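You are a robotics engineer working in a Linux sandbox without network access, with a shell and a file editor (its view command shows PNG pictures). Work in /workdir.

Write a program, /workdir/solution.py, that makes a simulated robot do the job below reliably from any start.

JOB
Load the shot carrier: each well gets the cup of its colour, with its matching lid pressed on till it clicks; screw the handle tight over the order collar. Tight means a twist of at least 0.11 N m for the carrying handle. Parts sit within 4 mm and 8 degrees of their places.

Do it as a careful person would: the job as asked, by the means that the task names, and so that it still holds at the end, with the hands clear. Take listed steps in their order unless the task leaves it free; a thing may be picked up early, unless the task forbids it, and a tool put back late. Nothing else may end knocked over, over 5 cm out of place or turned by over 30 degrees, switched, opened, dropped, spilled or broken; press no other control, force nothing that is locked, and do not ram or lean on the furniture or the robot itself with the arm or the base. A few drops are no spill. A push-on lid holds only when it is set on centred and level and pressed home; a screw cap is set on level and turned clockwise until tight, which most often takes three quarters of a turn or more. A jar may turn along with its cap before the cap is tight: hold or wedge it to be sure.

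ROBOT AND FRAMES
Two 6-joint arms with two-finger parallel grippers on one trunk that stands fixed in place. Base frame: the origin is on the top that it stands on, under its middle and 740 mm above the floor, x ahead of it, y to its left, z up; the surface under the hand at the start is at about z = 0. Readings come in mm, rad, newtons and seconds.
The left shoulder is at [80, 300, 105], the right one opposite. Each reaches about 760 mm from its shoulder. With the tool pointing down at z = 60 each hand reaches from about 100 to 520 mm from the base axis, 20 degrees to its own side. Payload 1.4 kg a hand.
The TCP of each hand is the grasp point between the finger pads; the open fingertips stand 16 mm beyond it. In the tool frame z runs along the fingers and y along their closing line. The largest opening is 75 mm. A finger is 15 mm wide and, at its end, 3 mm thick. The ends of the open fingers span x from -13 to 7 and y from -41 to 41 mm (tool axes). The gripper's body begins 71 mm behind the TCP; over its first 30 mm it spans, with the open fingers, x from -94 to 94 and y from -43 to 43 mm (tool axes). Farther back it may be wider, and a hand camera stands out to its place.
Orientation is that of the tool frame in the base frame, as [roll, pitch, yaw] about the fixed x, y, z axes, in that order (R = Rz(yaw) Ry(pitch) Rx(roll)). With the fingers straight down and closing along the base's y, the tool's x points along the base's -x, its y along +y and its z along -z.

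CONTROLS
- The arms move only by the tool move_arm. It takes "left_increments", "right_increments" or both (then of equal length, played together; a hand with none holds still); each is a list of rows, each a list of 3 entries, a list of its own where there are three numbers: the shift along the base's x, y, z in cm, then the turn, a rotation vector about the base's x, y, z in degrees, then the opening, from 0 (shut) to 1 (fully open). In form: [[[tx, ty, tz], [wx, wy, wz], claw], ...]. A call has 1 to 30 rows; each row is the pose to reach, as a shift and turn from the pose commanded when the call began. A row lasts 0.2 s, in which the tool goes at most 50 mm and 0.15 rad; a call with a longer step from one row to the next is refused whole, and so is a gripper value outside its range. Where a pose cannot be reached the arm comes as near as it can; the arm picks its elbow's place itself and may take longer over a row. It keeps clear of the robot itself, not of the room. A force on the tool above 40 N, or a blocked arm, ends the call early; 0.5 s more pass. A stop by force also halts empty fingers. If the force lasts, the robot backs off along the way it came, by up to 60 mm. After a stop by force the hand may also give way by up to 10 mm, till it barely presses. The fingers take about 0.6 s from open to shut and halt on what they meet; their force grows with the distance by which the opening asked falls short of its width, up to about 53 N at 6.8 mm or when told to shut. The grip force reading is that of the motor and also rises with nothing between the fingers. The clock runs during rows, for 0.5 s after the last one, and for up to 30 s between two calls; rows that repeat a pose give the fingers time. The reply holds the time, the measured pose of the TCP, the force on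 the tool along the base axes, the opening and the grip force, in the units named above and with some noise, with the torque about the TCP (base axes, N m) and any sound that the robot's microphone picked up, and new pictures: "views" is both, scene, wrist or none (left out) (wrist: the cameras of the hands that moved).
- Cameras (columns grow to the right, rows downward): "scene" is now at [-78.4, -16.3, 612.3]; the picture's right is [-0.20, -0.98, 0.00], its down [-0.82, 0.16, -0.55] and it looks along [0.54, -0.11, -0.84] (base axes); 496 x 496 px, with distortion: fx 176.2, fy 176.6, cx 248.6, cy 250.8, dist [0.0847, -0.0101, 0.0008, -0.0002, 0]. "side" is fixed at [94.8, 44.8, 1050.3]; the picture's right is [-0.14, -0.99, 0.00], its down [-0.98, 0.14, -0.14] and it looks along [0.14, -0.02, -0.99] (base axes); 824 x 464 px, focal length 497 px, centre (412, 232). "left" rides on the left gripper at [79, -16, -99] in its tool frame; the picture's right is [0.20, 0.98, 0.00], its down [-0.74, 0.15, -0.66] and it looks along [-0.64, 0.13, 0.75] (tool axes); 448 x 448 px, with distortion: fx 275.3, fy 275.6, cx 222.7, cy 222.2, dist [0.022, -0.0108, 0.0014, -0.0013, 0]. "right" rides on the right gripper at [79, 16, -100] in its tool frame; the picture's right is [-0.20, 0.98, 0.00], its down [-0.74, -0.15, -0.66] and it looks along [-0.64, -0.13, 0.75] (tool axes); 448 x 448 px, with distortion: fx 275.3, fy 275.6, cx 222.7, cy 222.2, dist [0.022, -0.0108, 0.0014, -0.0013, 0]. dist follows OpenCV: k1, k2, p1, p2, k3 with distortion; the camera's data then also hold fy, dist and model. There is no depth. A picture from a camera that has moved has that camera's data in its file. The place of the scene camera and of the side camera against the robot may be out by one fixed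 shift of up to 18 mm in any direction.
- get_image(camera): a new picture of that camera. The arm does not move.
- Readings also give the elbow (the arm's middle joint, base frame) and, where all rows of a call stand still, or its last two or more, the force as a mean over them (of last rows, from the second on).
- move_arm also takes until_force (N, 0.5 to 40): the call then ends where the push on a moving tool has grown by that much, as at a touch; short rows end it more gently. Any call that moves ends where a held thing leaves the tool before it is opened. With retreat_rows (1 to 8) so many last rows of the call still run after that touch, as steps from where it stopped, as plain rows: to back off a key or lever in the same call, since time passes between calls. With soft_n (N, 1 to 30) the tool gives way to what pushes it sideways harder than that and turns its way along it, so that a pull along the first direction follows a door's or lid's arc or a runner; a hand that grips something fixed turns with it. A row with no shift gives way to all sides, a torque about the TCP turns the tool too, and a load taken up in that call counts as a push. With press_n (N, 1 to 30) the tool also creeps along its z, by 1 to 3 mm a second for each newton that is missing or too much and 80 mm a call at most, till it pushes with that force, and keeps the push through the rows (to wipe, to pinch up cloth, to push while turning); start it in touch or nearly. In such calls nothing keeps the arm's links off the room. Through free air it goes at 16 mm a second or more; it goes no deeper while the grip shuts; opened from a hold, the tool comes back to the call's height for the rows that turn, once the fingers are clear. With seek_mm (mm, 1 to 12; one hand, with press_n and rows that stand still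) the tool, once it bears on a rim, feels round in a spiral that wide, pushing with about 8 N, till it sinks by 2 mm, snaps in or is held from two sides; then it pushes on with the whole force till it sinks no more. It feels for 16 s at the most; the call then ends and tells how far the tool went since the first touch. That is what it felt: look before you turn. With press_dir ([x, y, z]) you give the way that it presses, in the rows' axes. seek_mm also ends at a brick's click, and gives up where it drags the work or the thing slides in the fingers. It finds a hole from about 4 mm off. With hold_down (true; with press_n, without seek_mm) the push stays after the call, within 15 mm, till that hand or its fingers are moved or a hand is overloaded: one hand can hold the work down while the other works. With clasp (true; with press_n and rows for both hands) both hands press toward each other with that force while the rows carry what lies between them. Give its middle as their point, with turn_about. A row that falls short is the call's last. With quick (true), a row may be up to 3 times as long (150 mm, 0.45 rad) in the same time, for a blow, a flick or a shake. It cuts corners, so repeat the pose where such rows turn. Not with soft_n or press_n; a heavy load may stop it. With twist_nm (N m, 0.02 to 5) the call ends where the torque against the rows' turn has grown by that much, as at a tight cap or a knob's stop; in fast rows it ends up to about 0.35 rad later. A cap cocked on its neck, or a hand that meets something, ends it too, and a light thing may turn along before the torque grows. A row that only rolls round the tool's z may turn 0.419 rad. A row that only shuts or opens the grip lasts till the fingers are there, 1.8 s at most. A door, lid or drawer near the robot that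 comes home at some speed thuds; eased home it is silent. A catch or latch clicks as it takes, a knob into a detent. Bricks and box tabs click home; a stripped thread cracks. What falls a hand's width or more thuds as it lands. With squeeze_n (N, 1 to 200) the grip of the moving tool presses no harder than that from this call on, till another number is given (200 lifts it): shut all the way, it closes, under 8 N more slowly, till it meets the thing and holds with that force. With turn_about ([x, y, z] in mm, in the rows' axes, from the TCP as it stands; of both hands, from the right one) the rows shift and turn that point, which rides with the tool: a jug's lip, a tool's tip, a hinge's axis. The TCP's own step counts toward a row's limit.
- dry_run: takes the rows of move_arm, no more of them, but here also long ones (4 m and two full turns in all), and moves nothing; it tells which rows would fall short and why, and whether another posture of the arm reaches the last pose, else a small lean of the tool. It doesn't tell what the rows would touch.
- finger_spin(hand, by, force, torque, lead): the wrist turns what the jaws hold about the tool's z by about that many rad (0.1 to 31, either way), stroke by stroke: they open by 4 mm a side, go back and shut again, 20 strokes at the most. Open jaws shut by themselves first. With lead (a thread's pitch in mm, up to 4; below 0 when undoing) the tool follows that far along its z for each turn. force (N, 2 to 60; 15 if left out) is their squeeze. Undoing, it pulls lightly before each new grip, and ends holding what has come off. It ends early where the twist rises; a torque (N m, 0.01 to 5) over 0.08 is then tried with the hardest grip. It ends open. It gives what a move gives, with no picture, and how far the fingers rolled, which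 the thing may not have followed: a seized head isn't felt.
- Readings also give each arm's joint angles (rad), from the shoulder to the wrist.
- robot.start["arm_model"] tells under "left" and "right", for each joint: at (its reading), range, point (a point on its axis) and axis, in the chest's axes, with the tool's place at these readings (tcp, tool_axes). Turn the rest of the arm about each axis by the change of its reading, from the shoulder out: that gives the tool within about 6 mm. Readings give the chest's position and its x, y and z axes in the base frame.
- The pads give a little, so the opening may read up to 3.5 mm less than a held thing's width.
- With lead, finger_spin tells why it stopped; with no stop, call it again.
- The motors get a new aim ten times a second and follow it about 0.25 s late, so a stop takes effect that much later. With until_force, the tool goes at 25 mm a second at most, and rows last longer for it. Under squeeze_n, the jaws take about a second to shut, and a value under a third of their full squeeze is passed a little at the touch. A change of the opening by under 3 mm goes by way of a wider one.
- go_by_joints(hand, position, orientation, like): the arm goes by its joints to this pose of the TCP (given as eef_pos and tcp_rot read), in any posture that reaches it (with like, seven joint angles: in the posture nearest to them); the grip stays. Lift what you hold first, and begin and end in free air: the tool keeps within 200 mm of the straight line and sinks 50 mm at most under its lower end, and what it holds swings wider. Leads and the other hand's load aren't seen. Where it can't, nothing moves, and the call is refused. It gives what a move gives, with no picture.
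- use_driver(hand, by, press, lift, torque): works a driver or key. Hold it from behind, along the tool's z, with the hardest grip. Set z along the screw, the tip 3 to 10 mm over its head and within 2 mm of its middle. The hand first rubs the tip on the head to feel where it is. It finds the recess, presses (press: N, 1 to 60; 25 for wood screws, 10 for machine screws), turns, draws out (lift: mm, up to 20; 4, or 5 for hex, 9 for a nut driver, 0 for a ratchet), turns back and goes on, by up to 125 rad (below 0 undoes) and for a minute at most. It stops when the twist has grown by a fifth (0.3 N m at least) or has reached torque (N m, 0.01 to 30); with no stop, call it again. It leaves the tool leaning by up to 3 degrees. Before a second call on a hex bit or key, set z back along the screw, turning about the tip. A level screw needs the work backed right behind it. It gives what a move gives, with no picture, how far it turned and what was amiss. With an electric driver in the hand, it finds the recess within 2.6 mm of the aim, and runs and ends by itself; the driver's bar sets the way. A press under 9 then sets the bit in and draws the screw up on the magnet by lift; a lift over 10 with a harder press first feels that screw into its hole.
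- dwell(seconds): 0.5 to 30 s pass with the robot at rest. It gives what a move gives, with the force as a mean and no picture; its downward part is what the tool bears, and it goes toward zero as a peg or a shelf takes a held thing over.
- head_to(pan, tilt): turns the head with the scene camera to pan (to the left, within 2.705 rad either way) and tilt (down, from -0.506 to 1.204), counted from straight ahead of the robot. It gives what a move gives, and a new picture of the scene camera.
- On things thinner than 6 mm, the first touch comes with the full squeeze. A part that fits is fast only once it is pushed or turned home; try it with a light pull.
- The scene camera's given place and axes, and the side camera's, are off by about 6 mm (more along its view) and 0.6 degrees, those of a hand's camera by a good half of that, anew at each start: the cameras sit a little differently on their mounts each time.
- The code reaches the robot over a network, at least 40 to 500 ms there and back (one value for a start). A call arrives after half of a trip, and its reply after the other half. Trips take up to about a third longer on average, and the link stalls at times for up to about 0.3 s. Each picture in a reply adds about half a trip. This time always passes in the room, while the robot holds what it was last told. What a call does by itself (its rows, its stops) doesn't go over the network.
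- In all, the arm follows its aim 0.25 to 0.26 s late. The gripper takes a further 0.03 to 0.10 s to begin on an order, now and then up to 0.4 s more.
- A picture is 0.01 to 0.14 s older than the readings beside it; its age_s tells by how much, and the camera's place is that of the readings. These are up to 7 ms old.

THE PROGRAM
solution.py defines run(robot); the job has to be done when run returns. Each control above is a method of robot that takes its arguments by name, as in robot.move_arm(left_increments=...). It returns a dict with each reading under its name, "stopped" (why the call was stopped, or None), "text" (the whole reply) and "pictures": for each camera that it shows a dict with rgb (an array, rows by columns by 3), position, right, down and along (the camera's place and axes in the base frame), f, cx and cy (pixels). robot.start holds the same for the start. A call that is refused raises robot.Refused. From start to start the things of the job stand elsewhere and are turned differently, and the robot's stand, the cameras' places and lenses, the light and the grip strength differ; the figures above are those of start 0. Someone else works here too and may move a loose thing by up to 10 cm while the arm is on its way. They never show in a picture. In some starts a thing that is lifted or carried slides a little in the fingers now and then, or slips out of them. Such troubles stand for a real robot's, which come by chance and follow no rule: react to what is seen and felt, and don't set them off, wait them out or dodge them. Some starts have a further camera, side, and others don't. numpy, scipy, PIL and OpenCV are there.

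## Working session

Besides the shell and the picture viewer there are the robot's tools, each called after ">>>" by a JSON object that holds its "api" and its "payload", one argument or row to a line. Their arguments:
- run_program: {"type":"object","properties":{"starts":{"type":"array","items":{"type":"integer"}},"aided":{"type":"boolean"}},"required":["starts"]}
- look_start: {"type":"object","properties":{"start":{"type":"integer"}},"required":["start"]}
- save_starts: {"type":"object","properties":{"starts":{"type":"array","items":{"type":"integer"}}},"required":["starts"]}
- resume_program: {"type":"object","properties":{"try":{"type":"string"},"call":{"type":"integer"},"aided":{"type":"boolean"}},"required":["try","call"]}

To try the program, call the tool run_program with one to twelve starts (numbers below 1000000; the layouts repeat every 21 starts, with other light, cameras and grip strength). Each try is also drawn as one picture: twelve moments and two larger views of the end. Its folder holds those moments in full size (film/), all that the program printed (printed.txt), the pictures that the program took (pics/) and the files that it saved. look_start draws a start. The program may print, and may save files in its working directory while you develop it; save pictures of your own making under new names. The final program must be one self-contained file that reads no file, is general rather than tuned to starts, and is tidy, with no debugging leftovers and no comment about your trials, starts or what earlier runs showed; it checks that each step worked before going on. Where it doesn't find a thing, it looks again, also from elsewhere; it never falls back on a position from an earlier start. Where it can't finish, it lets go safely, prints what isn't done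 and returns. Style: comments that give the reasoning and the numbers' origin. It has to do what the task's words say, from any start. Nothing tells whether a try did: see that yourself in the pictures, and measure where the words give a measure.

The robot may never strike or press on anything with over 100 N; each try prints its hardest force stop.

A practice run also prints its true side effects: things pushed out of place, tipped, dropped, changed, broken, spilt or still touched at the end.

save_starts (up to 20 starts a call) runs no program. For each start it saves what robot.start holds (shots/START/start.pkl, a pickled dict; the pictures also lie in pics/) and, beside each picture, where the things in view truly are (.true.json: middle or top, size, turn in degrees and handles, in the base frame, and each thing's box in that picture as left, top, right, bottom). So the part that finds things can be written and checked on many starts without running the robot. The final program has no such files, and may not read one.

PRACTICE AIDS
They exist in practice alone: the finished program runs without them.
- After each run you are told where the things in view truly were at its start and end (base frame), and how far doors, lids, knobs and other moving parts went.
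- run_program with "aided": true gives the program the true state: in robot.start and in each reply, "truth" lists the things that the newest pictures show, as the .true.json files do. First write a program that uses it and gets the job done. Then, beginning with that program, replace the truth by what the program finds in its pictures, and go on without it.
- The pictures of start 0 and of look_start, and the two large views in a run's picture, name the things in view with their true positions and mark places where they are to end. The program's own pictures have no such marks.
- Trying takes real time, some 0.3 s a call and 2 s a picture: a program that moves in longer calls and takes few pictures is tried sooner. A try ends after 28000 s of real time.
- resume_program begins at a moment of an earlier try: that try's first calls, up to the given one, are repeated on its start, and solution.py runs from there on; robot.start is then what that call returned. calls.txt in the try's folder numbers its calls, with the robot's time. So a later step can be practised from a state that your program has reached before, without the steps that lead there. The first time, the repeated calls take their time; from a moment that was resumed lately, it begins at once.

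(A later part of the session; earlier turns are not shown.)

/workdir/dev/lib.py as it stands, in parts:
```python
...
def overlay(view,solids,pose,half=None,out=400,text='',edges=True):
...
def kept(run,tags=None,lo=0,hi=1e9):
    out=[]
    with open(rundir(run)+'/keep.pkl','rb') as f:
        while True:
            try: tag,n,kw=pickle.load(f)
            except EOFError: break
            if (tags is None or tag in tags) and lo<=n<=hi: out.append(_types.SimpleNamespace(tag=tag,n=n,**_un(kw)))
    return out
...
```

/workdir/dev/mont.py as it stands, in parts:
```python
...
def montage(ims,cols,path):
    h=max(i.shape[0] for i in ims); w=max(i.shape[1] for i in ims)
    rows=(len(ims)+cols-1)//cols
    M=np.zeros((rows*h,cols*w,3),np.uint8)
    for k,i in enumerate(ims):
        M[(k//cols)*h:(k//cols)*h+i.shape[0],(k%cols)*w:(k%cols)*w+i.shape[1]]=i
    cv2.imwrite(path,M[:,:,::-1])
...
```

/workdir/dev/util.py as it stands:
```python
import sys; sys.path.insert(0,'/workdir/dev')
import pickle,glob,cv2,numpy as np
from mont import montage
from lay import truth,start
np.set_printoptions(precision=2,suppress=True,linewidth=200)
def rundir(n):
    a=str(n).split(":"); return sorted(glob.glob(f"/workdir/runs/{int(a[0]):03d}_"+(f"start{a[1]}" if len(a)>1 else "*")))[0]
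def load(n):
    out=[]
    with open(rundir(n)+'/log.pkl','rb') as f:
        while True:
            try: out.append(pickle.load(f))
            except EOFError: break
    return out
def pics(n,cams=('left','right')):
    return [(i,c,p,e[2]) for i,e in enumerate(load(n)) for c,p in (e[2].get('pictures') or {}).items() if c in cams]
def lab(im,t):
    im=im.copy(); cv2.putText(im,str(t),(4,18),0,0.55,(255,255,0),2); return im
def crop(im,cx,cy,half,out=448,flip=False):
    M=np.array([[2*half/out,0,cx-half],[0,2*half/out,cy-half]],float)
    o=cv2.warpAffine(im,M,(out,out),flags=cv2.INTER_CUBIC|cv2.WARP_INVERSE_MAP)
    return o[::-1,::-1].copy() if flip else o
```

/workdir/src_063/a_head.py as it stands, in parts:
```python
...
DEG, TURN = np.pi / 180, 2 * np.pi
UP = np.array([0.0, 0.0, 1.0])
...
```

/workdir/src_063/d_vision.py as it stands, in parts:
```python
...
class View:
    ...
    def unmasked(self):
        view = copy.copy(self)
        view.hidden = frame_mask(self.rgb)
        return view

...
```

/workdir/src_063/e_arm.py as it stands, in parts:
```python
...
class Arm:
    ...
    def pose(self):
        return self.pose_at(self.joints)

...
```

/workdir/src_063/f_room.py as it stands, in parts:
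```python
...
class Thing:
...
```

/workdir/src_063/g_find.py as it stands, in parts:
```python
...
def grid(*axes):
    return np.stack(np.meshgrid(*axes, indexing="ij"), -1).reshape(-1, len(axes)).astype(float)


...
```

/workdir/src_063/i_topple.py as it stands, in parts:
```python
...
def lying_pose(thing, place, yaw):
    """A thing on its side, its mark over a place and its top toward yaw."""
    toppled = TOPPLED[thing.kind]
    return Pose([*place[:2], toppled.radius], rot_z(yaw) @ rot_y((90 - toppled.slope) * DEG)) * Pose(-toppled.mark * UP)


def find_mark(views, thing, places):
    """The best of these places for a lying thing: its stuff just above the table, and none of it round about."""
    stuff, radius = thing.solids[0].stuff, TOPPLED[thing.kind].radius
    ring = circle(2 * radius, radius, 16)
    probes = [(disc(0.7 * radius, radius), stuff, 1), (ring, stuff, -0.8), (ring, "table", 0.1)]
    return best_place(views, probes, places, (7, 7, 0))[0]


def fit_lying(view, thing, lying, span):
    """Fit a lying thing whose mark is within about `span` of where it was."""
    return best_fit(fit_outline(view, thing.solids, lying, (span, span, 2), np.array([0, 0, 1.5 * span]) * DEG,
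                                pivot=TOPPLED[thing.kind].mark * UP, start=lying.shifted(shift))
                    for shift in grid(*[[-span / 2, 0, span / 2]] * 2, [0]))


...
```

```bash
cd /workdir; sed -n 1541,2012p solution.py
```

```text
    def pinch_pose(self, arm, thing):
        """The pose that gets the fingertips farthest round the top of a thing, and how far short of its middle they end."""
        gap, yaw = self.obstacles(arm, [thing], later=True), self.bearing(arm, thing.place)
        spare = [0, 0, 3 - thing.place[2], 0]  # the camera's ball is a little larger than the camera
        for short, tilt in grid(np.arange(-5, 45, 2), np.arange(35, 75) * DEG):  # leaning till the camera nears the table
            axes = tool_axes(yaw, tilt)
            pose = Pose(thing.place + 0.85 * (thing.height - 3) * UP - short * heading(yaw) - axes @ FINGER[0], axes)
            joints = arm.joints_for(pose)
            if joint_margin(joints) > 2 * STRETCHED and gap(arm_balls(arm, joints, WIDE) + spare) > 0:
                return pose, short
        raise Failed(f"no arm reaches the {thing.name}")

    def stretch(self, arm, goal):
        arm.creep([arm.aim().toward(goal, share) for share in np.linspace(0.1, 1, 10)])
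        arm.settle(goal)

    def pinch_and_draw(self, arm, thing, pose):
        """Pinch a thing with the arm stretched out, and carry it up to 13 cm back, just off the table."""
        yaw = yaw_and_tilt(pose.R)[0]
        self.stretch(arm, pose.shifted(8 * UP - 35 * heading(yaw)))
        self.locate(arm.look(), thing, 6)
        pose, short = self.pinch_pose(arm, thing)
        if short > thing.radius / 2:
            return
        self.stretch(arm, pose)
        self.shut(arm, thing, Pose(thing.place, rot_z(yaw)))
        gap, lifted = self.obstacles(arm), Pose([*pose.p[:2], arm.pose.p[2] + SKIM], pose.R)
        way = list(itertools.takewhile(lambda p: gap(arm_balls(arm, arm.reach(p), WIDE, (thing, arm.grip))) > 0,
                                       [lifted.shifted(-back * heading(yaw)) for back in range(2, 133, 10)]))
        if not way:
            raise Failed(f"there is no room to draw the {thing.name} nearer")
        arm.glide(way[0], step=2, shake=0.5)
        arm.creep(way)
        self.ground(arm, way[-1].raised(-SKIM))

    def sliding_way(self, arm, thing):
        """The poses that lead down beside a thing, those that slide it and lead up again, and where it then stands."""
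        def behind(place):
            for hook in np.arange(20, -13, -1) * DEG:
                axes = tool_axes(self.bearing(arm, place) + side * hook, 78 * DEG) @ rot_z(side * 90 * DEG)
                pose = Pose(place + 26 * UP - axes @ [5 + thing.radius, 0, 6], axes)  # so low that a cup cannot tip
                if joint_margin(arm.joints_for(pose)) > STRETCHED:
                    return pose
            return None

        def way_down(pose):
            """From a level hand in free air to just beside the thing."""
            yaw = self.bearing(arm, pose.p)
            beside = pose.shifted(rot_z(yaw) @ [-3, -18 * side, 0])
            above = beside.shifted(140 * UP - 90 * heading(yaw))
            level = Pose(above.p, tool_axes(yaw, 62 * DEG))
            return [a.toward(b, share) for a, b in ((level, above), (above, beside)) for share in np.linspace(0, 1, 14)]

        def has_room(place):
            """For the hand now, and for the fingers that will pinch the thing there."""
            pose = behind(place)
            return (pose and all(gap(arm_balls(arm, arm.reach(p), 0)) > 0 for p in way_down(pose) + [pose])
                    and all(norm(t.place - place) >= min(t.radius + thing.radius + 35, norm(t.place - thing.place))
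                            for t in self.things.values()))

        side, gap, places = -SIDE[arm.hand], self.obstacles(arm, [thing]), [thing.place]
        while len(places) <= 22 and has_room(places[-1]):
            places.append(places[-1] + 4 * behind(places[-1]).R[:, 0])
        if len(places) < 6:
            raise Failed(f"no hand can get beside the {thing.name} to slide it nearer")
        pushes = [behind(place) for place in places[:-1]]
        down = way_down(pushes[0])
        onward = [down[-1].toward(pushes[0], share) for share in (0.25, 0.5, 0.75)] + pushes
        return down, onward + way_down(pushes[-1])[::-1], places[-2]

    def slide_aside(self, arm, thing):
        """Slide a thing up to 8 cm toward the other arm and a little inward, with the edge of the shut fingers.

        Rolled onto its side, the hand has its camera out of the table's way and reaches 3 cm farther.
        """
        down, _, _ = self.sliding_way(arm, thing)
        self.travel(arm, down[0])
        arm.set_opening(0)
        arm.creep(down[:-1])
        try:
            arm.settle(down[-2])
            self.locate(arm.look(), thing, 6)
            down, onward, end = self.sliding_way(arm, thing)
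        except Failed:
            arm.creep(down[-2::-1])
            raise
        self.stretch(arm, down[-1])
        arm.creep(onward)
        thing.place = end

    def can_fetch(self, arm, thing):
        try:
            return self.pinch_pose(arm, thing)[1] < thing.radius / 3 or bool(self.sliding_way(arm, thing))
        except Failed:
            return False

    def bring_nearer(self, thing):
        arm = min(self.arms.values(), key=lambda a: (not self.can_fetch(a, thing), norm(thing.place - a.base)))
        self.target = thing
        self.park(self.other(arm))
        view = self.look_at(arm, thing.place)
        if view is None:
            raise Failed(f"no arm gets near the {thing.name}")
        self.locate(view, thing, 15)
        pose, _ = self.pinch_pose(arm, thing)
        closer = Pose(pose.p + 55 * UP - 70 * heading(self.bearing(arm, pose.p)), pose.R @ rot_y(10 * DEG))
        self.travel(arm, closer)
        arm.settle(closer)
        self.locate(arm.look(), thing, 6)
        pose, short = self.pinch_pose(arm, thing)
        if short < thing.radius / 3:  # farther off, a round thing would be squeezed out forward
            self.pinch_and_draw(arm, thing, pose)
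        else:
            self.slide_aside(arm, thing)
        thing.place[2] = 0
        self.rise(arm)


# ---------------------------------------------------------------------------- toppled things

# What can topple: the slope of its axis as it lies, since its top is wider than its foot; the height and the
# radius of its most telling part, or mark (the drink, which is set and stays in, or the knob); and the hand's
# tilts with which it can be stood up.  It does not swing down between the pads, so the hand has to turn it:
# from leaning backward to as far forward as the camera clears the table, or the other way round.
Toppled = namedtuple("Toppled", "slope mark radius tilts")
TOPPLED = {"cup": Toppled(6.6, 22, 21.6, (55, 50, 45, -40, -45, -50, -55)),
           "handle": Toppled(3.4, 96, 16, (80, 75, 70, 60, -45, -50, -55, -60, -65))}
PLAIN_TILTS = (80, 90, 100, 110, 120, 130, -60, -70, -80, -90, -100, -110)  # these only serve to lay it down elsewhere
Lifting = namedtuple("Lifting", "cost arm hold")  # the cost is the arm's room, counted negative


def lying_pose(thing, place, yaw):
    """A thing on its side, its mark over a place and its top toward yaw."""
    toppled = TOPPLED[thing.kind]
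    return Pose([*place[:2], toppled.radius], rot_z(yaw) @ rot_y((90 - toppled.slope) * DEG)) * Pose(-toppled.mark * UP)


def find_mark(views, thing, places):
    """The best of these places for a lying thing: its stuff just above the table, and none of it round about."""
    stuff, radius = thing.solids[0].stuff, TOPPLED[thing.kind].radius
    ring = circle(2 * radius, radius, 16)
    probes = [(disc(0.7 * radius, radius), stuff, 1), (ring, stuff, -0.8), (ring, "table", 0.1)]
    return best_place(views, probes, places, (7, 7, 0))[0]


def fit_lying(view, thing, lying, span):
    """Fit a lying thing whose mark is within about `span` of where it was."""
    return best_fit(fit_outline(view, thing.solids, lying, (span, span, 2), np.array([0, 0, 1.5 * span]) * DEG,
                                pivot=TOPPLED[thing.kind].mark * UP, start=lying.shifted(shift))
                    for shift in grid(*[[-span / 2, 0, span / 2]] * 2, [0]))


def find_lying(views, thing, near):
    """How a thing lies near a place, if two views show its outline: it gives about 0.7 of that, other things 0.55."""
    def sure_fits(yaw):
        fits = (fit_lying(view, thing, lying_pose(thing, place, yaw), 12) for view in views)
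        return [fit for fit in fits if fit.merit > 0.6 and fit.count > 70]

    views = [view.unmasked() for view in views]  # it rolls till it meets something, whose mask would hide half of it
    place = find_mark(views, thing, near + grid(*[np.arange(-28, 29, 7)] * 2, [0]))
    fits = max(map(sure_fits, np.arange(0, 360, 10) * DEG), key=lambda some: sum(fit.count for fit in some))
    return max(fits, key=lambda fit: fit.count).pose if len(fits) >= 2 else None


def fingertip_hold(thing, tilt):
    """The tool's pose in a thing's frame.  The tips end 8 mm beyond its axis, which keeps them above a deck or a lid."""
    axes = tool_axes(np.pi * (tilt < 0), tilt * DEG)
    return Pose(HOLDS[thing.kind].height * UP - axes @ [-1, 0, 8], axes)


class Righting(Reaching):
    """Stands up again what has toppled where it slipped out of the fingers."""

    def room_for(self, arm, thing, pose):
        """The room that an arm has with its fingers round a thing; 0.01 rad to a joint's limit count as 1 mm."""
        gap = self.obstacles(arm, [thing], later=True)
        path = [arm.joints_for(pose.raised(height)) for height in (0, thing.radius + 20)]
        margin = 100 * min(map(joint_margin, path))
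        return min(margin, *(gap(arm_balls(arm, joints, 2 * thing.radius + 14)) for joints in path)) if margin > 2 else 0

    def lifting(self, thing, lying, tilts):
        holds = itertools.product(self.arms.values(), [fingertip_hold(thing, tilt) for tilt in tilts])
        return min((Lifting(-self.room_for(arm, thing, lying * hold), arm, hold) for arm, hold in holds),
                   key=lambda lifting: lifting.cost)

    def pick_lying(self, thing, lying, lifting):
        _, arm, hold = lifting
        self.park(self.other(arm))
        self.travel(arm, (lying * hold).raised(thing.radius + 20))
        arm.opening = 2 * thing.radius + 14
        for height, span in ((thing.radius + 20, 10), (thing.radius + 12, 3), (0, 3)):
            arm.settle((lying * hold).raised(height))
            fit = fit_lying(arm.look(), thing, lying, span)
            if fit.share < least_share(thing) or fit.count < 25:
                raise Failed(f"the {thing.name} does not lie where it was")
            lying = fit.pose
        self.shut(arm, thing, lying * Pose(R=rot_z(yaw_and_tilt(hold.R)[0])))
        self.rise(arm)

    def lay_elsewhere(self, thing, lying):
        """Lay a thing where an arm has room to stand it up; returns how it then lies."""
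        def wanted():
            return self.lifting(thing, lying, PLAIN_TILTS)

        for part in filter(self.belongs, self.loose_things()):
            if part is not thing and norm((part.place - thing.place)[:2]) < 80 and wanted().cost > -1:
                self.rearrange(part, 50, wanted, -1)
        lifting, spots = wanted(), self.free_spots(thing)
        cost, arm, hold = lifting
        for spot, yaw in itertools.product(spots, np.arange(0, 360, 30) * DEG) if cost < -1 else ():
            there = lying_pose(thing, spot, yaw)
            if (norm(spots - there.p * [1, 1, 0]).min() < 22 and self.room_for(arm, thing, there * hold) > 10
                    and self.lifting(thing, there, TOPPLED[thing.kind].tilts).cost < -12):
                self.pick_lying(thing, lying, lifting)
                self.travel(arm, (there * hold).raised(40))
                arm.settle(there * hold)
                arm.set_opening(2 * thing.radius + 14)
                arm.held, thing.place[:2] = None, spot[:2]
                self.rise(arm)
                return there
        raise Failed(f"no arm can take the {thing.name} where it lies")

    def stand_up(self, thing, lying):
        # The map holds upright things only, so there it is sunk into the table till it is as high as it lies.
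        thing.place = np.r_[lying(TOPPLED[thing.kind].mark * UP)[:2], 2 * thing.radius - thing.height]
        self.things[thing.name] = thing
        if self.lifting(thing, lying, TOPPLED[thing.kind].tilts).cost > -4:
            lying = self.lay_elsewhere(thing, lying)
        lifting = self.lifting(thing, lying, TOPPLED[thing.kind].tilts)
        self.pick_lying(thing, lying, lifting)
        self.free_hand(lifting.arm)

    def seek_lying(self, thing):
        """How a thing lies, from a look all over the table and then a close one; None if it does not show."""
        radius = TOPPLED[thing.kind].radius
        views = self.hide_known(self.close_views(thing.place, radius) + self.wide_views(), thing)
        places = places_showing(views, thing.solids[0].stuff, radius, thing.place)
        near = find_mark(views, thing, np.vstack([places[self.is_open_table(places, thing)], thing.place]))
        views = self.close_views(near, radius)
        return find_lying(views, thing, near) if views else None

    def seek(self, thing):
        """Look for a thing; if it stands nowhere but lies on the table, stand it up."""
        try:
            super().seek(thing)
        except Failed:
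            lying = self.seek_lying(thing) if thing.kind in TOPPLED else None
            if lying is None:
                raise
            self.stand_up(thing, lying)


# ---------------------------------------------------------------------------- the job

PITCH, THREAD = 1.25, 4.0  # M8; the handle first rests on the thread this far above the collar
# How far above its seat each kind meets its counterpart, and how well it has to be centred there.
ENTRY = {"collar": (STUD_TOP - DECK, 0.6), "cup": (WELL_TOP - DECK, 1.0), "lid": (CUP_HEIGHT - LID_SEAT, 0.7),
         "handle": (STUD_TOP - DECK - COLLAR_HEIGHT - THREAD, 0.6)}


class Job(Righting):
    def measure_carrier(self, view):
        """The carrier's pose in a view, if it shows well enough; the room's map follows it."""
        solids = self.loaded_solids()
        fit = fit_outline(view, solids, self.carrier, (4, 4, 2), np.array([0.4, 0.4, 3]) * DEG)
        if fit.share < 0.6:
            tops = {t.colour: t.seat[2] + t.solids[0].top for kind in ("cup", "lid")
                    for t in self.things.values() if t.kind == kind and t.seat is not None}
            rough = find_carrier(view, self.wells, self.carrier.p, tops)[0]
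            moved = fit_outline(view, solids, rough, (10, 10, 2), np.array([0.4, 0.4, 8]) * DEG, (9, 6, 4, 2.5, 2))
            fit = moved if moved.share > fit.share + 0.1 else fit
        if fit.share < 0.45 or fit.count < 40:
            return None
        self.carrier = Pose(fit.pose.p * [1, 1, 0], turn_between(fit.pose.R[:, 2], UP) @ fit.pose.R)
        for thing in self.things.values():
            if thing.seat is not None:
                thing.place = self.carrier(thing.seat)
        return fit.pose

    def shows_seated(self, view, thing):
        """Whether a view shows the thing in its seat, to within the 4 mm that the job allows."""
        seat, others = thing.seat, [s._replace(stuff="plain") for s in self.loaded_solids(thing)]
        carrier = self.measure_carrier(view) or self.carrier
        fit = fit_outline(view, moved_solids(thing.solids, seat) + others, carrier, 1, 0, (4, 2.5, 2))
        # One picture hardly tells the distance, so only the miss across the line of sight counts.
        miss = norm(np.cross(fit.pose.p - carrier.p, unit(carrier(seat + thing.height * UP) - view.pose.p)))
        return fit.share > 0.45 and miss < 4

    def line_up(self, arm, seat, yaw):
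        """Bring the held thing upright to just above a seat; returns the tool's pose that seats it."""
        entry, tolerance = ENTRY[arm.held.kind]
        goal = Pose(self.carrier(seat), rot_z(yaw)) * arm.grip.inverse()
        for _ in range(6):
            far = norm((goal.p - arm.pose.p)[:2]) > 12
            if far:
                self.travel(arm, goal.raised(OVER_LOAD - seat[2] - 3))
            else:
                arm.settle(goal.raised(entry + 5))
            view = arm.look()
            self.measure_grip(arm, view)
            carrier = self.measure_carrier(view)
            if carrier is None:
                raise Failed("the carrier is not where it was")
            goal = Pose(carrier(seat), rot_z(yaw)) * arm.grip.inverse()
            miss = goal(arm.grip.p) - arm.pose(arm.grip.p)
            if not far and norm(miss[:2]) < tolerance:
                break
        return goal

    def insert(self, arm, seat, yaw):
        """Lower the held thing into a seat.  Where it stays on a rim or sinks past the seat, it is lifted and aimed anew."""
        entry = ENTRY[arm.held.kind][0]
        beyond = 7 if arm.held.kind == "handle" else 3  # nothing but the thread would hold the handle up
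        for nudge in (0, 0, 1.5, -1.5):  # along the line of sight, where the camera is least sure
            goal = self.line_up(arm, seat, yaw).shifted(nudge * heading(yaw))
            entered = entry < 12 or self.lower(arm, goal, entry - 9) < entry - 4
            if entered and -5.5 < self.lower(arm, goal, -beyond) < 4.5:
                return goal
            arm.glide(goal.raised(entry + 5), step=3, shake=0.7)
        raise Failed(f"the {arm.held.name} does not go into its seat")

    def press(self, arm, goal, clicks):
        """Push the held lid down harder and harder until it clicks, which takes about 12 N."""
        for force in np.arange(4, 27, 2.5):
            skid = norm((arm.pose(arm.grip.p) - goal(arm.grip.p))[:2])
            if arm.clicks > clicks or skid > 5:
                break
            arm.glide(arm.bearing_down(goal, force), step=2, shake=0.7, calm=5)
        arm.glide(goal, step=6, calm=5)
        if arm.clicks == clicks:
            raise Failed(f"the {arm.held.name} did not click")

    def screw(self, arm, seat):
        """Turn the held handle clockwise about the stud, stroke by stroke, until it is tight.

        The loaded carrier turns along on the table from about 0.15 N m, too near the 0.11 that is asked for.
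        So the hand presses it down with 6 N, under which it holds to 0.4 N m.
        """
        def pose(yaw, push=0):
            proud = max(0, THREAD - handle.turned / TURN * PITCH)
            return arm.bearing_down(Pose(self.carrier(seat) + proud * UP, rot_z(yaw)) * arm.grip.inverse(), push)

        def carrier_turn():
            view, before = arm.look(rows=3), self.carrier
            hide_solids(view, handle.solids, arm.pose * arm.grip)
            self.measure_carrier(view)
            return rotvec(before.R @ self.carrier.R.T)[2]

        handle, twists, dragged, resisted = arm.held, arm.held.twists, 0.0, False
        yaw, tilt = yaw_and_tilt(arm.aim().R)
        run = longest_run(self.stances(arm, handle, self.carrier(seat), tilt, [50], 6, 70, 0.07))
        if len(run) < 3:
            raise Failed("there is no room to turn the handle")
        while handle.turned < 2 * THREAD / PITCH * TURN:
            carrier_turn()
            while yaw > run[0].yaw + 3 * DEG:
                ending = resisted or handle.turned > (THREAD / PITCH - 0.35) * TURN
                step = min(yaw - run[0].yaw, (7 if ending else 24) * DEG)
                push = 6 if ending else min(6, 2 + handle.turned)  # lightly while the thread catches
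                arm.send([arm.reach(pose(y, push)) for y in np.linspace(yaw, yaw - step, int(step / (5 * DEG)) + 2)])
                yaw -= step
                handle.turned += step
                dragged = 0.6 * dragged + carrier_turn()  # fading, so that slow wobble does not add up
                twists.append(arm.reply[arm.hand + "_wrist_torque"][2])
                # Turning freely, the reading scatters by 0.06 N m about its median.
                if (twists[-1] - np.median(twists)) / 0.26 + dragged / (14 * DEG) > 1:
                    if ending:
                        arm.glide(pose(yaw_and_tilt(arm.pose.R)[0]), step=4)
                        return
                    resisted, dragged = True, 0.0
            arm.glide(pose(yaw), step=4)
            arm.set_opening(50)
            arm.follow([arm.reach(pose(y)) for y in np.linspace(yaw, run[-1].yaw, 22)])
            yaw = run[-1].yaw
            arm.settle(pose(yaw))
            arm.set_opening(0)
            if not arm.is_holding():
                raise Failed("the handle did not stay on the stud")
        raise Failed("the handle does not get tight")

    def plan_for(self, thing, goal):
        """A plan to take a thing to goal, after bringing it nearer or clearing its neighbours away if need be."""
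        def wanted():
            return self.choose(thing, goal, screwing=thing.kind == "handle")

        plan = wanted()
        for _ in range(3):
            if plan is None and self.distance(thing) > 610:
                self.bring_nearer(thing)
                plan = wanted()
        # A hand that leans much sees its place badly; a stance that costs 20 leaves the fingers some 4 mm of room.
        cramped = plan is None or plan.take.cost > 20
        if (cramped or plan.tilt > 32 * DEG) and not thing.turned:
            parts = sorted(filter(self.belongs, self.loose_things()), key=lambda t: norm(t.place - thing.place))
            if any(self.rearrange(t, tightest, wanted, plan.cost - 3 if plan else np.inf)
                   for tightest in ((20,) if plan else (20, 50)) for t in parts[:4 if cramped else 1]):
                plan = wanted()
        if plan is None:
            raise Failed(f"no arm can take the {thing.name} to the carrier")
        return plan

    def mount(self, thing, seat, wary):
        """Take a thing to its seat, fasten it, let go and check that it is there."""
        rest = seat + THREAD * UP * (thing.kind == "handle")
        plan = self.plan_for(thing, self.carrier(rest))
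        arm = plan.arm
        if thing.turned:  # already on the thread, so it must not be lifted
            self.grasp(thing, plan._replace(take=plan.put), wary=False)
        else:
            self.pick(thing, plan, wary)
            clicks = arm.clicks
            goal = self.insert(arm, rest, plan.put.yaw)
            if thing.kind == "lid":
                self.press(arm, goal, clicks)
        if thing.kind == "handle":
            self.screw(arm, seat)
        thing.seat, thing.fastened = seat, True
        self.let_go(arm)
        arm.opening = WIDE
        if not self.shows_seated(arm.look(rows=2), thing):
            raise Failed(f"the {thing.name} does not show in its seat")

    def recover(self, thing, seat):
        """After a mishap: free the hands and find out whether the thing is in its seat or where else it is."""
        for arm in self.arms.values():
            self.free_hand(arm)
        if self.target is not thing and self.target in self.loose_things():
            self.seek(self.target)
        if norm((thing.place - self.carrier.p)[:2]) < 90:
            thing.seat = seat
            if any(self.shows_seated(view, thing) for view in self.close_views(self.carrier.p, STUD_TOP)):
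                return
        thing.seat = None
        self.seek(thing)
        thing.turned, thing.fastened = 0.0, False

    def seats(self):
        """Each part's seat in the leaflet's order; of one kind the near ones go first, which clears the way to the far ones."""
        seats = {"collar": DECK * UP}
        for kind, height in (("cup", 0), ("lid", LID_SEAT)):
            parts = sorted((self.things[f"{colour} {kind}"] for colour in self.wells), key=self.distance)
            seats.update({t.name: self.wells[t.colour] + height * UP for t in parts})
        return {**seats, "handle": (DECK + COLLAR_HEIGHT) * UP}

    def load(self, thing, seat):
        for attempt in range(7):
            try:
                if attempt:
                    self.recover(thing, seat)
                if thing.seat is None or (thing.kind in ("lid", "handle") and not thing.fastened):
                    self.mount(thing, seat, wary=attempt < 3)
                return
            except (Failed, self.robot.Refused) as error:
                print(f"Trouble with the {thing.name}: {error}.")
        raise Failed(f"the {thing.name} could not be loaded")


def run(robot):
    job, loaded = Job(robot), []
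    try:
        job.look_round()
        for name, seat in job.seats().items():
            job.load(job.things[name], seat)
            loaded.append(name)
        twists = job.things["handle"].twists
        print(f"The carrier is loaded: each lid clicked, and the handle took {twists[-1] - np.median(twists):.2f} N m.")
    except (Failed, robot.Refused) as error:
        parts = ["collar", *(f"{colour} {kind}" for kind in ("cup", "lid") for colour in job.wells or ["any"]), "handle"]
        print(f"Stopped: {error}.  Not loaded: {', '.join(name for name in parts if name not in loaded)}.")
    finally:
        for arm in job.arms.values():
            job.withdraw(arm)
```

```bash
cd /workdir/dev; cat t95.py; ls -la ../runs/*/keep.pkl 2>/dev/null | tail -30; cat x14.py | head -80; grep -n "DEV" ../src/*ight*.py ../src/*topp*.py 2>/dev/null; ls ../src
```

```text
from lib import *
import multiprocessing as mp, os, time, lib
lib.true_rel=lambda n:None
def recs(f):
    with open(f,'rb') as fh:
        while True:
            try: yield pickle.load(fh)
            except Exception: return
R=[]
if 'h' in sys.argv[1]: R+=[r for r in pickle.load(open('/workdir/out/cache_hseek.pkl','rb'))]
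if 'c' in sys.argv[1]:
    for run in ('055_start3026','055_start3028','055_start3029','055_start3034'):
        R+=[(run,*r) for r in recs(f'/workdir/runs/{run}/keep.pkl') if r[0]=='find lying'][:2]
    R+=[('054_start3031',*r) for r in recs(f'/workdir/runs/054_start3031/keep.pkl') if r[0]=='seek' and r[1] in(204,229)]
    for run in ('029_start85','054_start3029','054_start3026'):
        R+=[(run,*r) for r in recs(f'/workdir/runs/{run}/keep.pkl') if r[0]=='seek' and 'cup' in r[2]['name']][:3]
def one(i):
    run,tag,n,kw=R[i]
    if not kw['views']: return None
    k=lib._un(kw); job=k['job']; job.__class__=Job; name=k.get('name','handle')
    h=job.things.get(name) or (Thing('handle',None,[0,0,0]) if name=='handle' else Thing('cup',name.split()[0],[0,0,0]))
    views=k['views']; t=time.time(); s=f"{run[:3]}:{run[9:]} {tag[:4]} {n} {h.name} {len(views)} "
    if len(views)>6: return None
    r=TOPPLED[h.kind].radius
    views=job.hide_known(views,h); places=places_showing(views,h.solids[0].stuff,r,h.place)
    near=find_mark(views,h,np.vstack([places[job.is_open_table(places,h)],h.place]))
    L=[]; lib.log=lambda *a:L.append(a)
    l=find_lying(views,h,near)
    return s+f"{'LYING' if l else 'no'} {near[:2].round()} {L[-1][1][:2]} {' '.join(L[-1][2])} {time.time()-t:.0f}s"
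if __name__=='__main__':
    print(len(R))
    with mp.Pool(2) as P:
        for r in P.imap(one,range(len(R))):
            if r: print(r,flush=True)
-rw-r--r-- 1 agent agent  73940771 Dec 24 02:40 ../runs/055_start3026/keep.pkl
-rw-r--r-- 1 agent agent  64904647 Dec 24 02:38 ../runs/055_start3028/keep.pkl
-rw-r--r-- 1 agent agent  51472387 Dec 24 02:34 ../runs/055_start3029/keep.pkl
-rw-r--r-- 1 agent agent  87392942 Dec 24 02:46 ../runs/055_start3034/keep.pkl
-rw-r--r-- 1 agent agent  47749246 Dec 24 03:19 ../runs/056_start3026/keep.pkl
-rw-r--r-- 1 agent agent  60518312 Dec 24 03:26 ../runs/056_start3028/keep.pkl
-rw-r--r-- 1 agent agent  87843516 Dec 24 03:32 ../runs/056_start3029/keep.pkl
-rw-r--r-- 1 agent agent  84414585 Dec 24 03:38 ../runs/056_start3034/keep.pkl
-rw-r--r-- 1 agent agent  28478521 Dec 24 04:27 ../runs/057_start3046/keep.pkl
-rw-r--r-- 1 agent agent  60500063 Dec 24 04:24 ../runs/058_start3046/keep.pkl
-rw-r--r-- 1 agent agent   9507762 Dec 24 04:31 ../runs/060_start3032/keep.pkl
-rw-r--r-- 1 agent agent  10947960 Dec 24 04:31 ../runs/060_start3046/keep.pkl
-rw-r--r-- 1 agent agent   9845974 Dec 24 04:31 ../runs/060_start3047/keep.pkl
-rw-r--r-- 1 agent agent  22674822 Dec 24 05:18 ../runs/061_start3046/keep.pkl
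-rw-r--r-- 1 agent agent  10803475 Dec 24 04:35 ../runs/061_start4012/keep.pkl
-rw-r--r-- 1 agent agent   9884074 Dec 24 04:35 ../runs/061_start4019/keep.pkl
-rw-r--r-- 1 agent agent  11904065 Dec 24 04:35 ../runs/061_start4022/keep.pkl
-rw-r--r-- 1 agent agent  11371827 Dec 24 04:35 ../runs/061_start4033/keep.pkl
-rw-r--r-- 1 agent agent  11101513 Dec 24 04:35 ../runs/061_start4054/keep.pkl
-rw-r--r-- 1 agent agent  52611431 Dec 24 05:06 ../runs/062_start4013/keep.pkl
-rw-r--r-- 1 agent agent  56024419 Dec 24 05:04 ../runs/062_start4014/keep.pkl
-rw-r--r-- 1 agent agent         0 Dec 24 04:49 ../runs/062_start4015/keep.pkl
-rw-r--r-- 1 agent agent  10052546 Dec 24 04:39 ../runs/062_start4017/keep.pkl
-rw-r--r-- 1 agent agent  58780655 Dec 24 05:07 ../runs/062_start4018/keep.pkl
-rw-r--r-- 1 agent agent   7345727 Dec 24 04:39 ../runs/062_start4020/keep.pkl
-rw-r--r-- 1 agent agent  64777498 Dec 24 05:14 ../runs/062_start4040/keep.pkl
-rw-r--r-- 1 agent agent   8859455 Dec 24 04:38 ../runs/062_start4043/keep.pkl
-rw-r--r-- 1 agent agent   7750495 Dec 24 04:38 ../runs/062_start4064/keep.pkl
-rw-r--r-- 1 agent agent  61857518 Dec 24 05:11 ../runs/062_start4075/keep.pkl
-rw-r--r-- 1 agent agent  65079829 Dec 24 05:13 ../runs/062_start4096/keep.pkl
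_insert=Job.insert; _n=[0]
def insert(job,arm,seat,yaw):
    h=arm.held
    if h.kind in ('cup','handle') and not getattr(h,'tested',0):
        _n[0]+=1; h.tested=1
        def room(s): return min([norm(s-t.place)-t.radius for t in job.loose_things()]+[norm(s-job.carrier.p)-79]+[norm((s-a.base)[:2])-90 for a in job.arms.values()]+[-job.leaflet.inverse()(s)[0]])
        spot=max((s for s in job.free_spots(h) if 200<norm((s-arm.base)[:2])<420),key=lambda s:min(room(s),125))
        goal=Pose(spot,rot_z(job.bearing(arm,spot)))*arm.grip.inverse(); job.travel(arm,goal.raised(25)); gap=job.obstacles(arm)
        for k in range(24):
            d=(_n[0]*130+job.carrier.p[0]*7+15*k)*DEG; P=Pose(goal.p+10*UP,rot((52 if h.kind=='cup' else 22)*DEG*heading(d))@goal.R)
            if all(joint_margin(arm.joints_for(goal.raised(25).toward(P,s)))>0.03 for s in (0.3,0.6,1)) and gap(arm_balls(arm,arm.joints_for(P),75))>5: break
        arm.glide(P); arm.set_opening(75); arm.stay(5); arm.held=None; h.place=spot; arm.glide(P.raised(20)); arm.glide(goal.raised(80)); log('TOPPLED',true_rel(h.name)); raise Failed('test topple')
    return _insert(job,arm,seat,yaw)
Job.insert=insert
_ground=Job.ground
def ground(job,arm,goal):
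    arm.look(); log('before ground',true_miss(job,arm.held.name,arm.pose(arm.grip.p))); _ground(job,arm,goal)
Job.ground=ground
../src/i_topple.py:44:    log("find lying", place.round(), [f"{f.merit:.2f}/{f.count}/{np.arctan2(*f.pose.R[1::-1, 2]) / DEG:.0f}" for f in fits])  # DEV
../src/i_topple.py:71:        log("pick lying", lifting.cost, arm.hand, np.array(yaw_and_tilt(hold.R)) / DEG)  # DEV
../src/i_topple.py:78:            log("lying", fit.share, fit.count, fit.pose(hold.p) - lying(hold.p), rotvec(fit.pose.R @ lying.R.T)[2] / DEG)  # DEV
../src/i_topple.py:79:            keep("lying", view=arm.look(), solids=thing.solids, pose=fit.pose, name=thing.name, guess=lying, span=span)  # DEV
../src/i_topple.py:126:        log("seek lying", near.round(), true_rel(thing.name))  # DEV
../src/i_topple.py:127:        keep("find lying", views=views, job=self, name=thing.name, near=near)  # DEV
a_head.py
b_kin.py
c_parts.py
d_vision.py
e_arm.py
f_room.py
g_find.py
h_survey.py
i_hands.py
i_reach.py
i_topple.py
j_job.py
z_run.py
```

```bash
cd /workdir/dev; cat lib.py; grep -n -i "lying\|slip\|trouble" ../runs/062_start4040/out.txt | head -30
```

```text
import glob
_src=''.join(open(f).read() for f in sorted(glob.glob('/workdir/src/*.py')))
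exec(compile(_src,'src','exec'))
import sys; sys.path.insert(0,'/workdir/dev')
from util import load,pics,lab,crop,montage,truth,start,rundir
import pickle
def overlay(view,solids,pose,half=None,out=400,text='',edges=True):
    pts,px,n,st=outline(view,solids,pose)
    if len(px)==0: return lab(np.zeros((out,out,3),np.uint8),text)
    c=(px.max(0)+px.min(0))/2; half=half or max(20,(px.max(0)-px.min(0)).max()/2+10)
    im=crop((view.rgb/100).clip(0,255).astype(np.uint8),c[0],c[1],half,out)
    e,f=find_edges(view,px,n,st,2)
    for P,col in (((e[f],(255,0,255)),) if edges else ())+((px,(0,255,255)),):
        for x,y in (P-c+half)*out/(2*half): cv2.circle(im,(int(round(x)),int(round(y))),1,col,-1)
    return lab(im[::-1,::-1].copy(),text)
def kindof(name):
    w=name.split()
    return (w[2],w[0]) if len(w)==3 else (w[-1],None)
class Fake:
    def __init__(s,start): s.start=start
    def get_image(s,camera): return s.r
def fakeview(arm,reply):
    arm.robot.r=reply; return arm.look()
def showmask(v):
    im=(v.rgb/100).clip(0,255).astype(np.uint8); cs,_=cv2.findContours((v.hidden>0.5).astype(np.uint8),cv2.RETR_LIST,cv2.CHAIN_APPROX_NONE); cv2.drawContours(im,cs,-1,(0,255,255),1); return im[::-1,::-1].copy()
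exec(open('/workdir/dev/rec.py').read())
def _un(x):
    if isinstance(x,tuple):
        if x[0]=='Pose': return Pose(x[1],x[2])
        if x[0]=='Solid': return Solid(*x[1])
        if x[0]=='View':
            v=View.__new__(View); vars(v).update({k:_un(w) for k,w in x[1].items()}); v.rgb=np.uint16(cv2.imdecode(v.rgb,1)/np.float32(0.006)); v.hidden=np.unpackbits(v.hidden).reshape(v.rgb.shape[:2])*np.uint8(100); v.maps={}; return v
        if x[0]=='Obj':
            c=globals()[x[1]]; o=c.__new__(c); vars(o).update(_un(x[2])); return o
    if isinstance(x,dict): return {k:_un(v) for k,v in x.items()}
    if isinstance(x,list): return [_un(v) for v in x]
    return x
def kept(run,tags=None,lo=0,hi=1e9):
    out=[]
    with open(rundir(run)+'/keep.pkl','rb') as f:
        while True:
            try: tag,n,kw=pickle.load(f)
            except EOFError: break
            if (tags is None or tag in tags) and lo<=n<=hi: out.append(_types.SimpleNamespace(tag=tag,n=n,**_un(kw)))
    return out
def cached(kind,test=lambda run,tag,n:True):
    for run,tag,n,kw in pickle.load(open(f'/workdir/out/cache_{kind}.pkl','rb')):
        if test(run,tag,n): yield _types.SimpleNamespace(run=run,tag=tag,n=n,**_un(kw))
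def sequences(kind,part=0,parts=1):
    cur=[]; i=0
    for k in cached(kind):
        if k.tag=='locate' and k.span==15:
            if cur and i%parts==part: yield cur
            cur=[]; i+=1
        cur.append(k)
    if cur and i%parts==part: yield cur
75:[210 541s] seek lying [323. 238.   0.] {'at': [324.0, 229.0], 'z': [-8.0, 52.0], 'tilt': 83, 'yaw': 171.0, 'carrier': [439.0, 121.0, -49.0]}
76:[210 541s] find lying [321. 250.   0.] ['0.61/134/80']
84:[310 823s] seek lying [323. 237.   0.] {'at': [324.0, 229.0], 'z': [-8.0, 52.0], 'tilt': 83, 'yaw': 171.0, 'carrier': [439.0, 121.0, -49.0]}
85:[310 823s] find lying [322. 250.   0.] ['0.61/72/73', '0.60/131/80']
86:[310 823s] pick lying -30.95 left [180. -55.]
88:[313 860s] lying 0.87 164 [-1.19 -1.44  0.67] -0.16
90:[316 866s] lying 0.90 173 [-0.29  0.06  0.04] 0.02
92:[319 873s] lying 0.73 128 [ 0.39 -2.09 -0.79] -2.77
```

```bash
cd /workdir/dev; cat > t96.py <<'E'
from lib import *
import lib
lib.true_rel=lambda n:None
ims=[]
for k in kept('62:4040',['find lying']):
    job=k.job; h=job.things.get(k.name) or Thing('cup',k.name.split()[0],[0,0,0])
    views=[v.unmasked() for v in k.views]
    place=find_mark(views,h,k.near+grid(*[np.arange(-28,29,7)]*2,[0]))
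    for v in views:
        fits=[fit_lying(v,h,lying_pose(h,place,y*DEG),12) for y in range(0,360,10)]
        b=max(fits,key=lambda f:f.merit*(f.count>50))
        yaw=np.arctan2(*b.pose.R[1::-1,2])
        mark=b.pose(22*UP)
        f2=fit_lying(v,h,lying_pose(h,mark,yaw),4)
        f3=fit_lying(v,h,lying_pose(h,[323.5,226,0],80*DEG),4)
        print(place.round(), f"{b.merit:.2f} {b.share:.2f} {b.count} {yaw/DEG:.0f}",mark.round(), f"refit {f2.merit:.2f} {f2.count}", f"true {f3.merit:.2f} {f3.count}",f3.pose(22*UP).round())
        ims.append(overlay(v,h.solids,f3.pose,half=60,out=330,text=f"{f3.share:.2f}"))
cv2.imwrite('/workdir/out/ly96.png',montage(ims,3)[...,::-1])
E
python3 t96.py
```

```text
[322. 250.   0.] 0.46 0.48 73 72 [319. 237.  21.] refit 0.67 108 true 0.29 48 [320. 226.  21.]
[322. 250.   0.] 0.60 0.62 85 74 [320. 238.  19.] refit 0.59 84 true 0.33 68 [323. 228.  21.]
[322. 250.   0.] 0.63 0.64 137 80 [321. 237.  21.] refit 0.66 142 true 0.53 122 [322. 236.  19.]
[322. 249.   0.] 0.49 0.52 78 72 [319. 237.  21.] refit 0.63 102 true 0.47 78 [323. 235.  17.]
[322. 249.   0.] 0.62 0.64 74 73 [320. 238.  19.] refit 0.73 48 true 0.31 65 [323. 227.  21.]
[322. 249.   0.] 0.62 0.63 135 80 [320. 237.  21.] refit 0.65 140 true 0.55 129 [323. 235.  18.]Traceback (most recent call last):
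  File "/workdir/dev/t96.py", line 18, in <module>
    cv2.imwrite('/workdir/out/ly96.png',montage(ims,3)[...,::-1])
                                        ~~~~~~~^^^^^^^
TypeError: montage() missing 1 required positional argument: 'path'
```

```bash
cd /workdir/dev; sed -i "s#^cv2.imwrite.*#montage(ims,3,'/workdir/out/ly96.png')#; s#overlay(v,h.solids,f3.pose,half=60,out=330,text=f\"{f3.share:.2f}\")#overlay(v,h.solids,f2.pose,half=60,out=330,text=f\"{f2.share:.2f}\")#" t96.py; python3 t96.py >/dev/null; sed -n 28,48p ../src/i_topple.py
```

```text
def fit_lying(view, thing, lying, span):
    """Fit a lying thing whose mark is within about `span` of where it was."""
    return best_fit(fit_outline(view, thing.solids, lying, (span, span, 2), np.array([0, 0, 1.5 * span]) * DEG,
                                pivot=TOPPLED[thing.kind].mark * UP, start=lying.shifted(shift))
                    for shift in grid(*[[-span / 2, 0, span / 2]] * 2, [0]))


def find_lying(views, thing, near):
    """How a thing lies near a place, if two views show its outline: it gives about 0.7 of that, other things 0.55."""
    def sure_fits(yaw):
        fits = (fit_lying(view, thing, lying_pose(thing, place, yaw), 12) for view in views)
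        return [fit for fit in fits if fit.merit > 0.6 and fit.count > 70]

    views = [view.unmasked() for view in views]  # it rolls till it meets something, whose mask would hide half of it
    place = find_mark(views, thing, near + grid(*[np.arange(-28, 29, 7)] * 2, [0]))
    fits = max(map(sure_fits, np.arange(0, 360, 10) * DEG), key=lambda some: sum(fit.count for fit in some))
    log("find lying", place.round(), [f"{f.merit:.2f}/{f.count}/{np.arctan2(*f.pose.R[1::-1, 2]) / DEG:.0f}" for f in fits])  # DEV
    return max(fits, key=lambda fit: fit.count).pose if len(fits) >= 2 else None


def fingertip_hold(thing, tilt):
```

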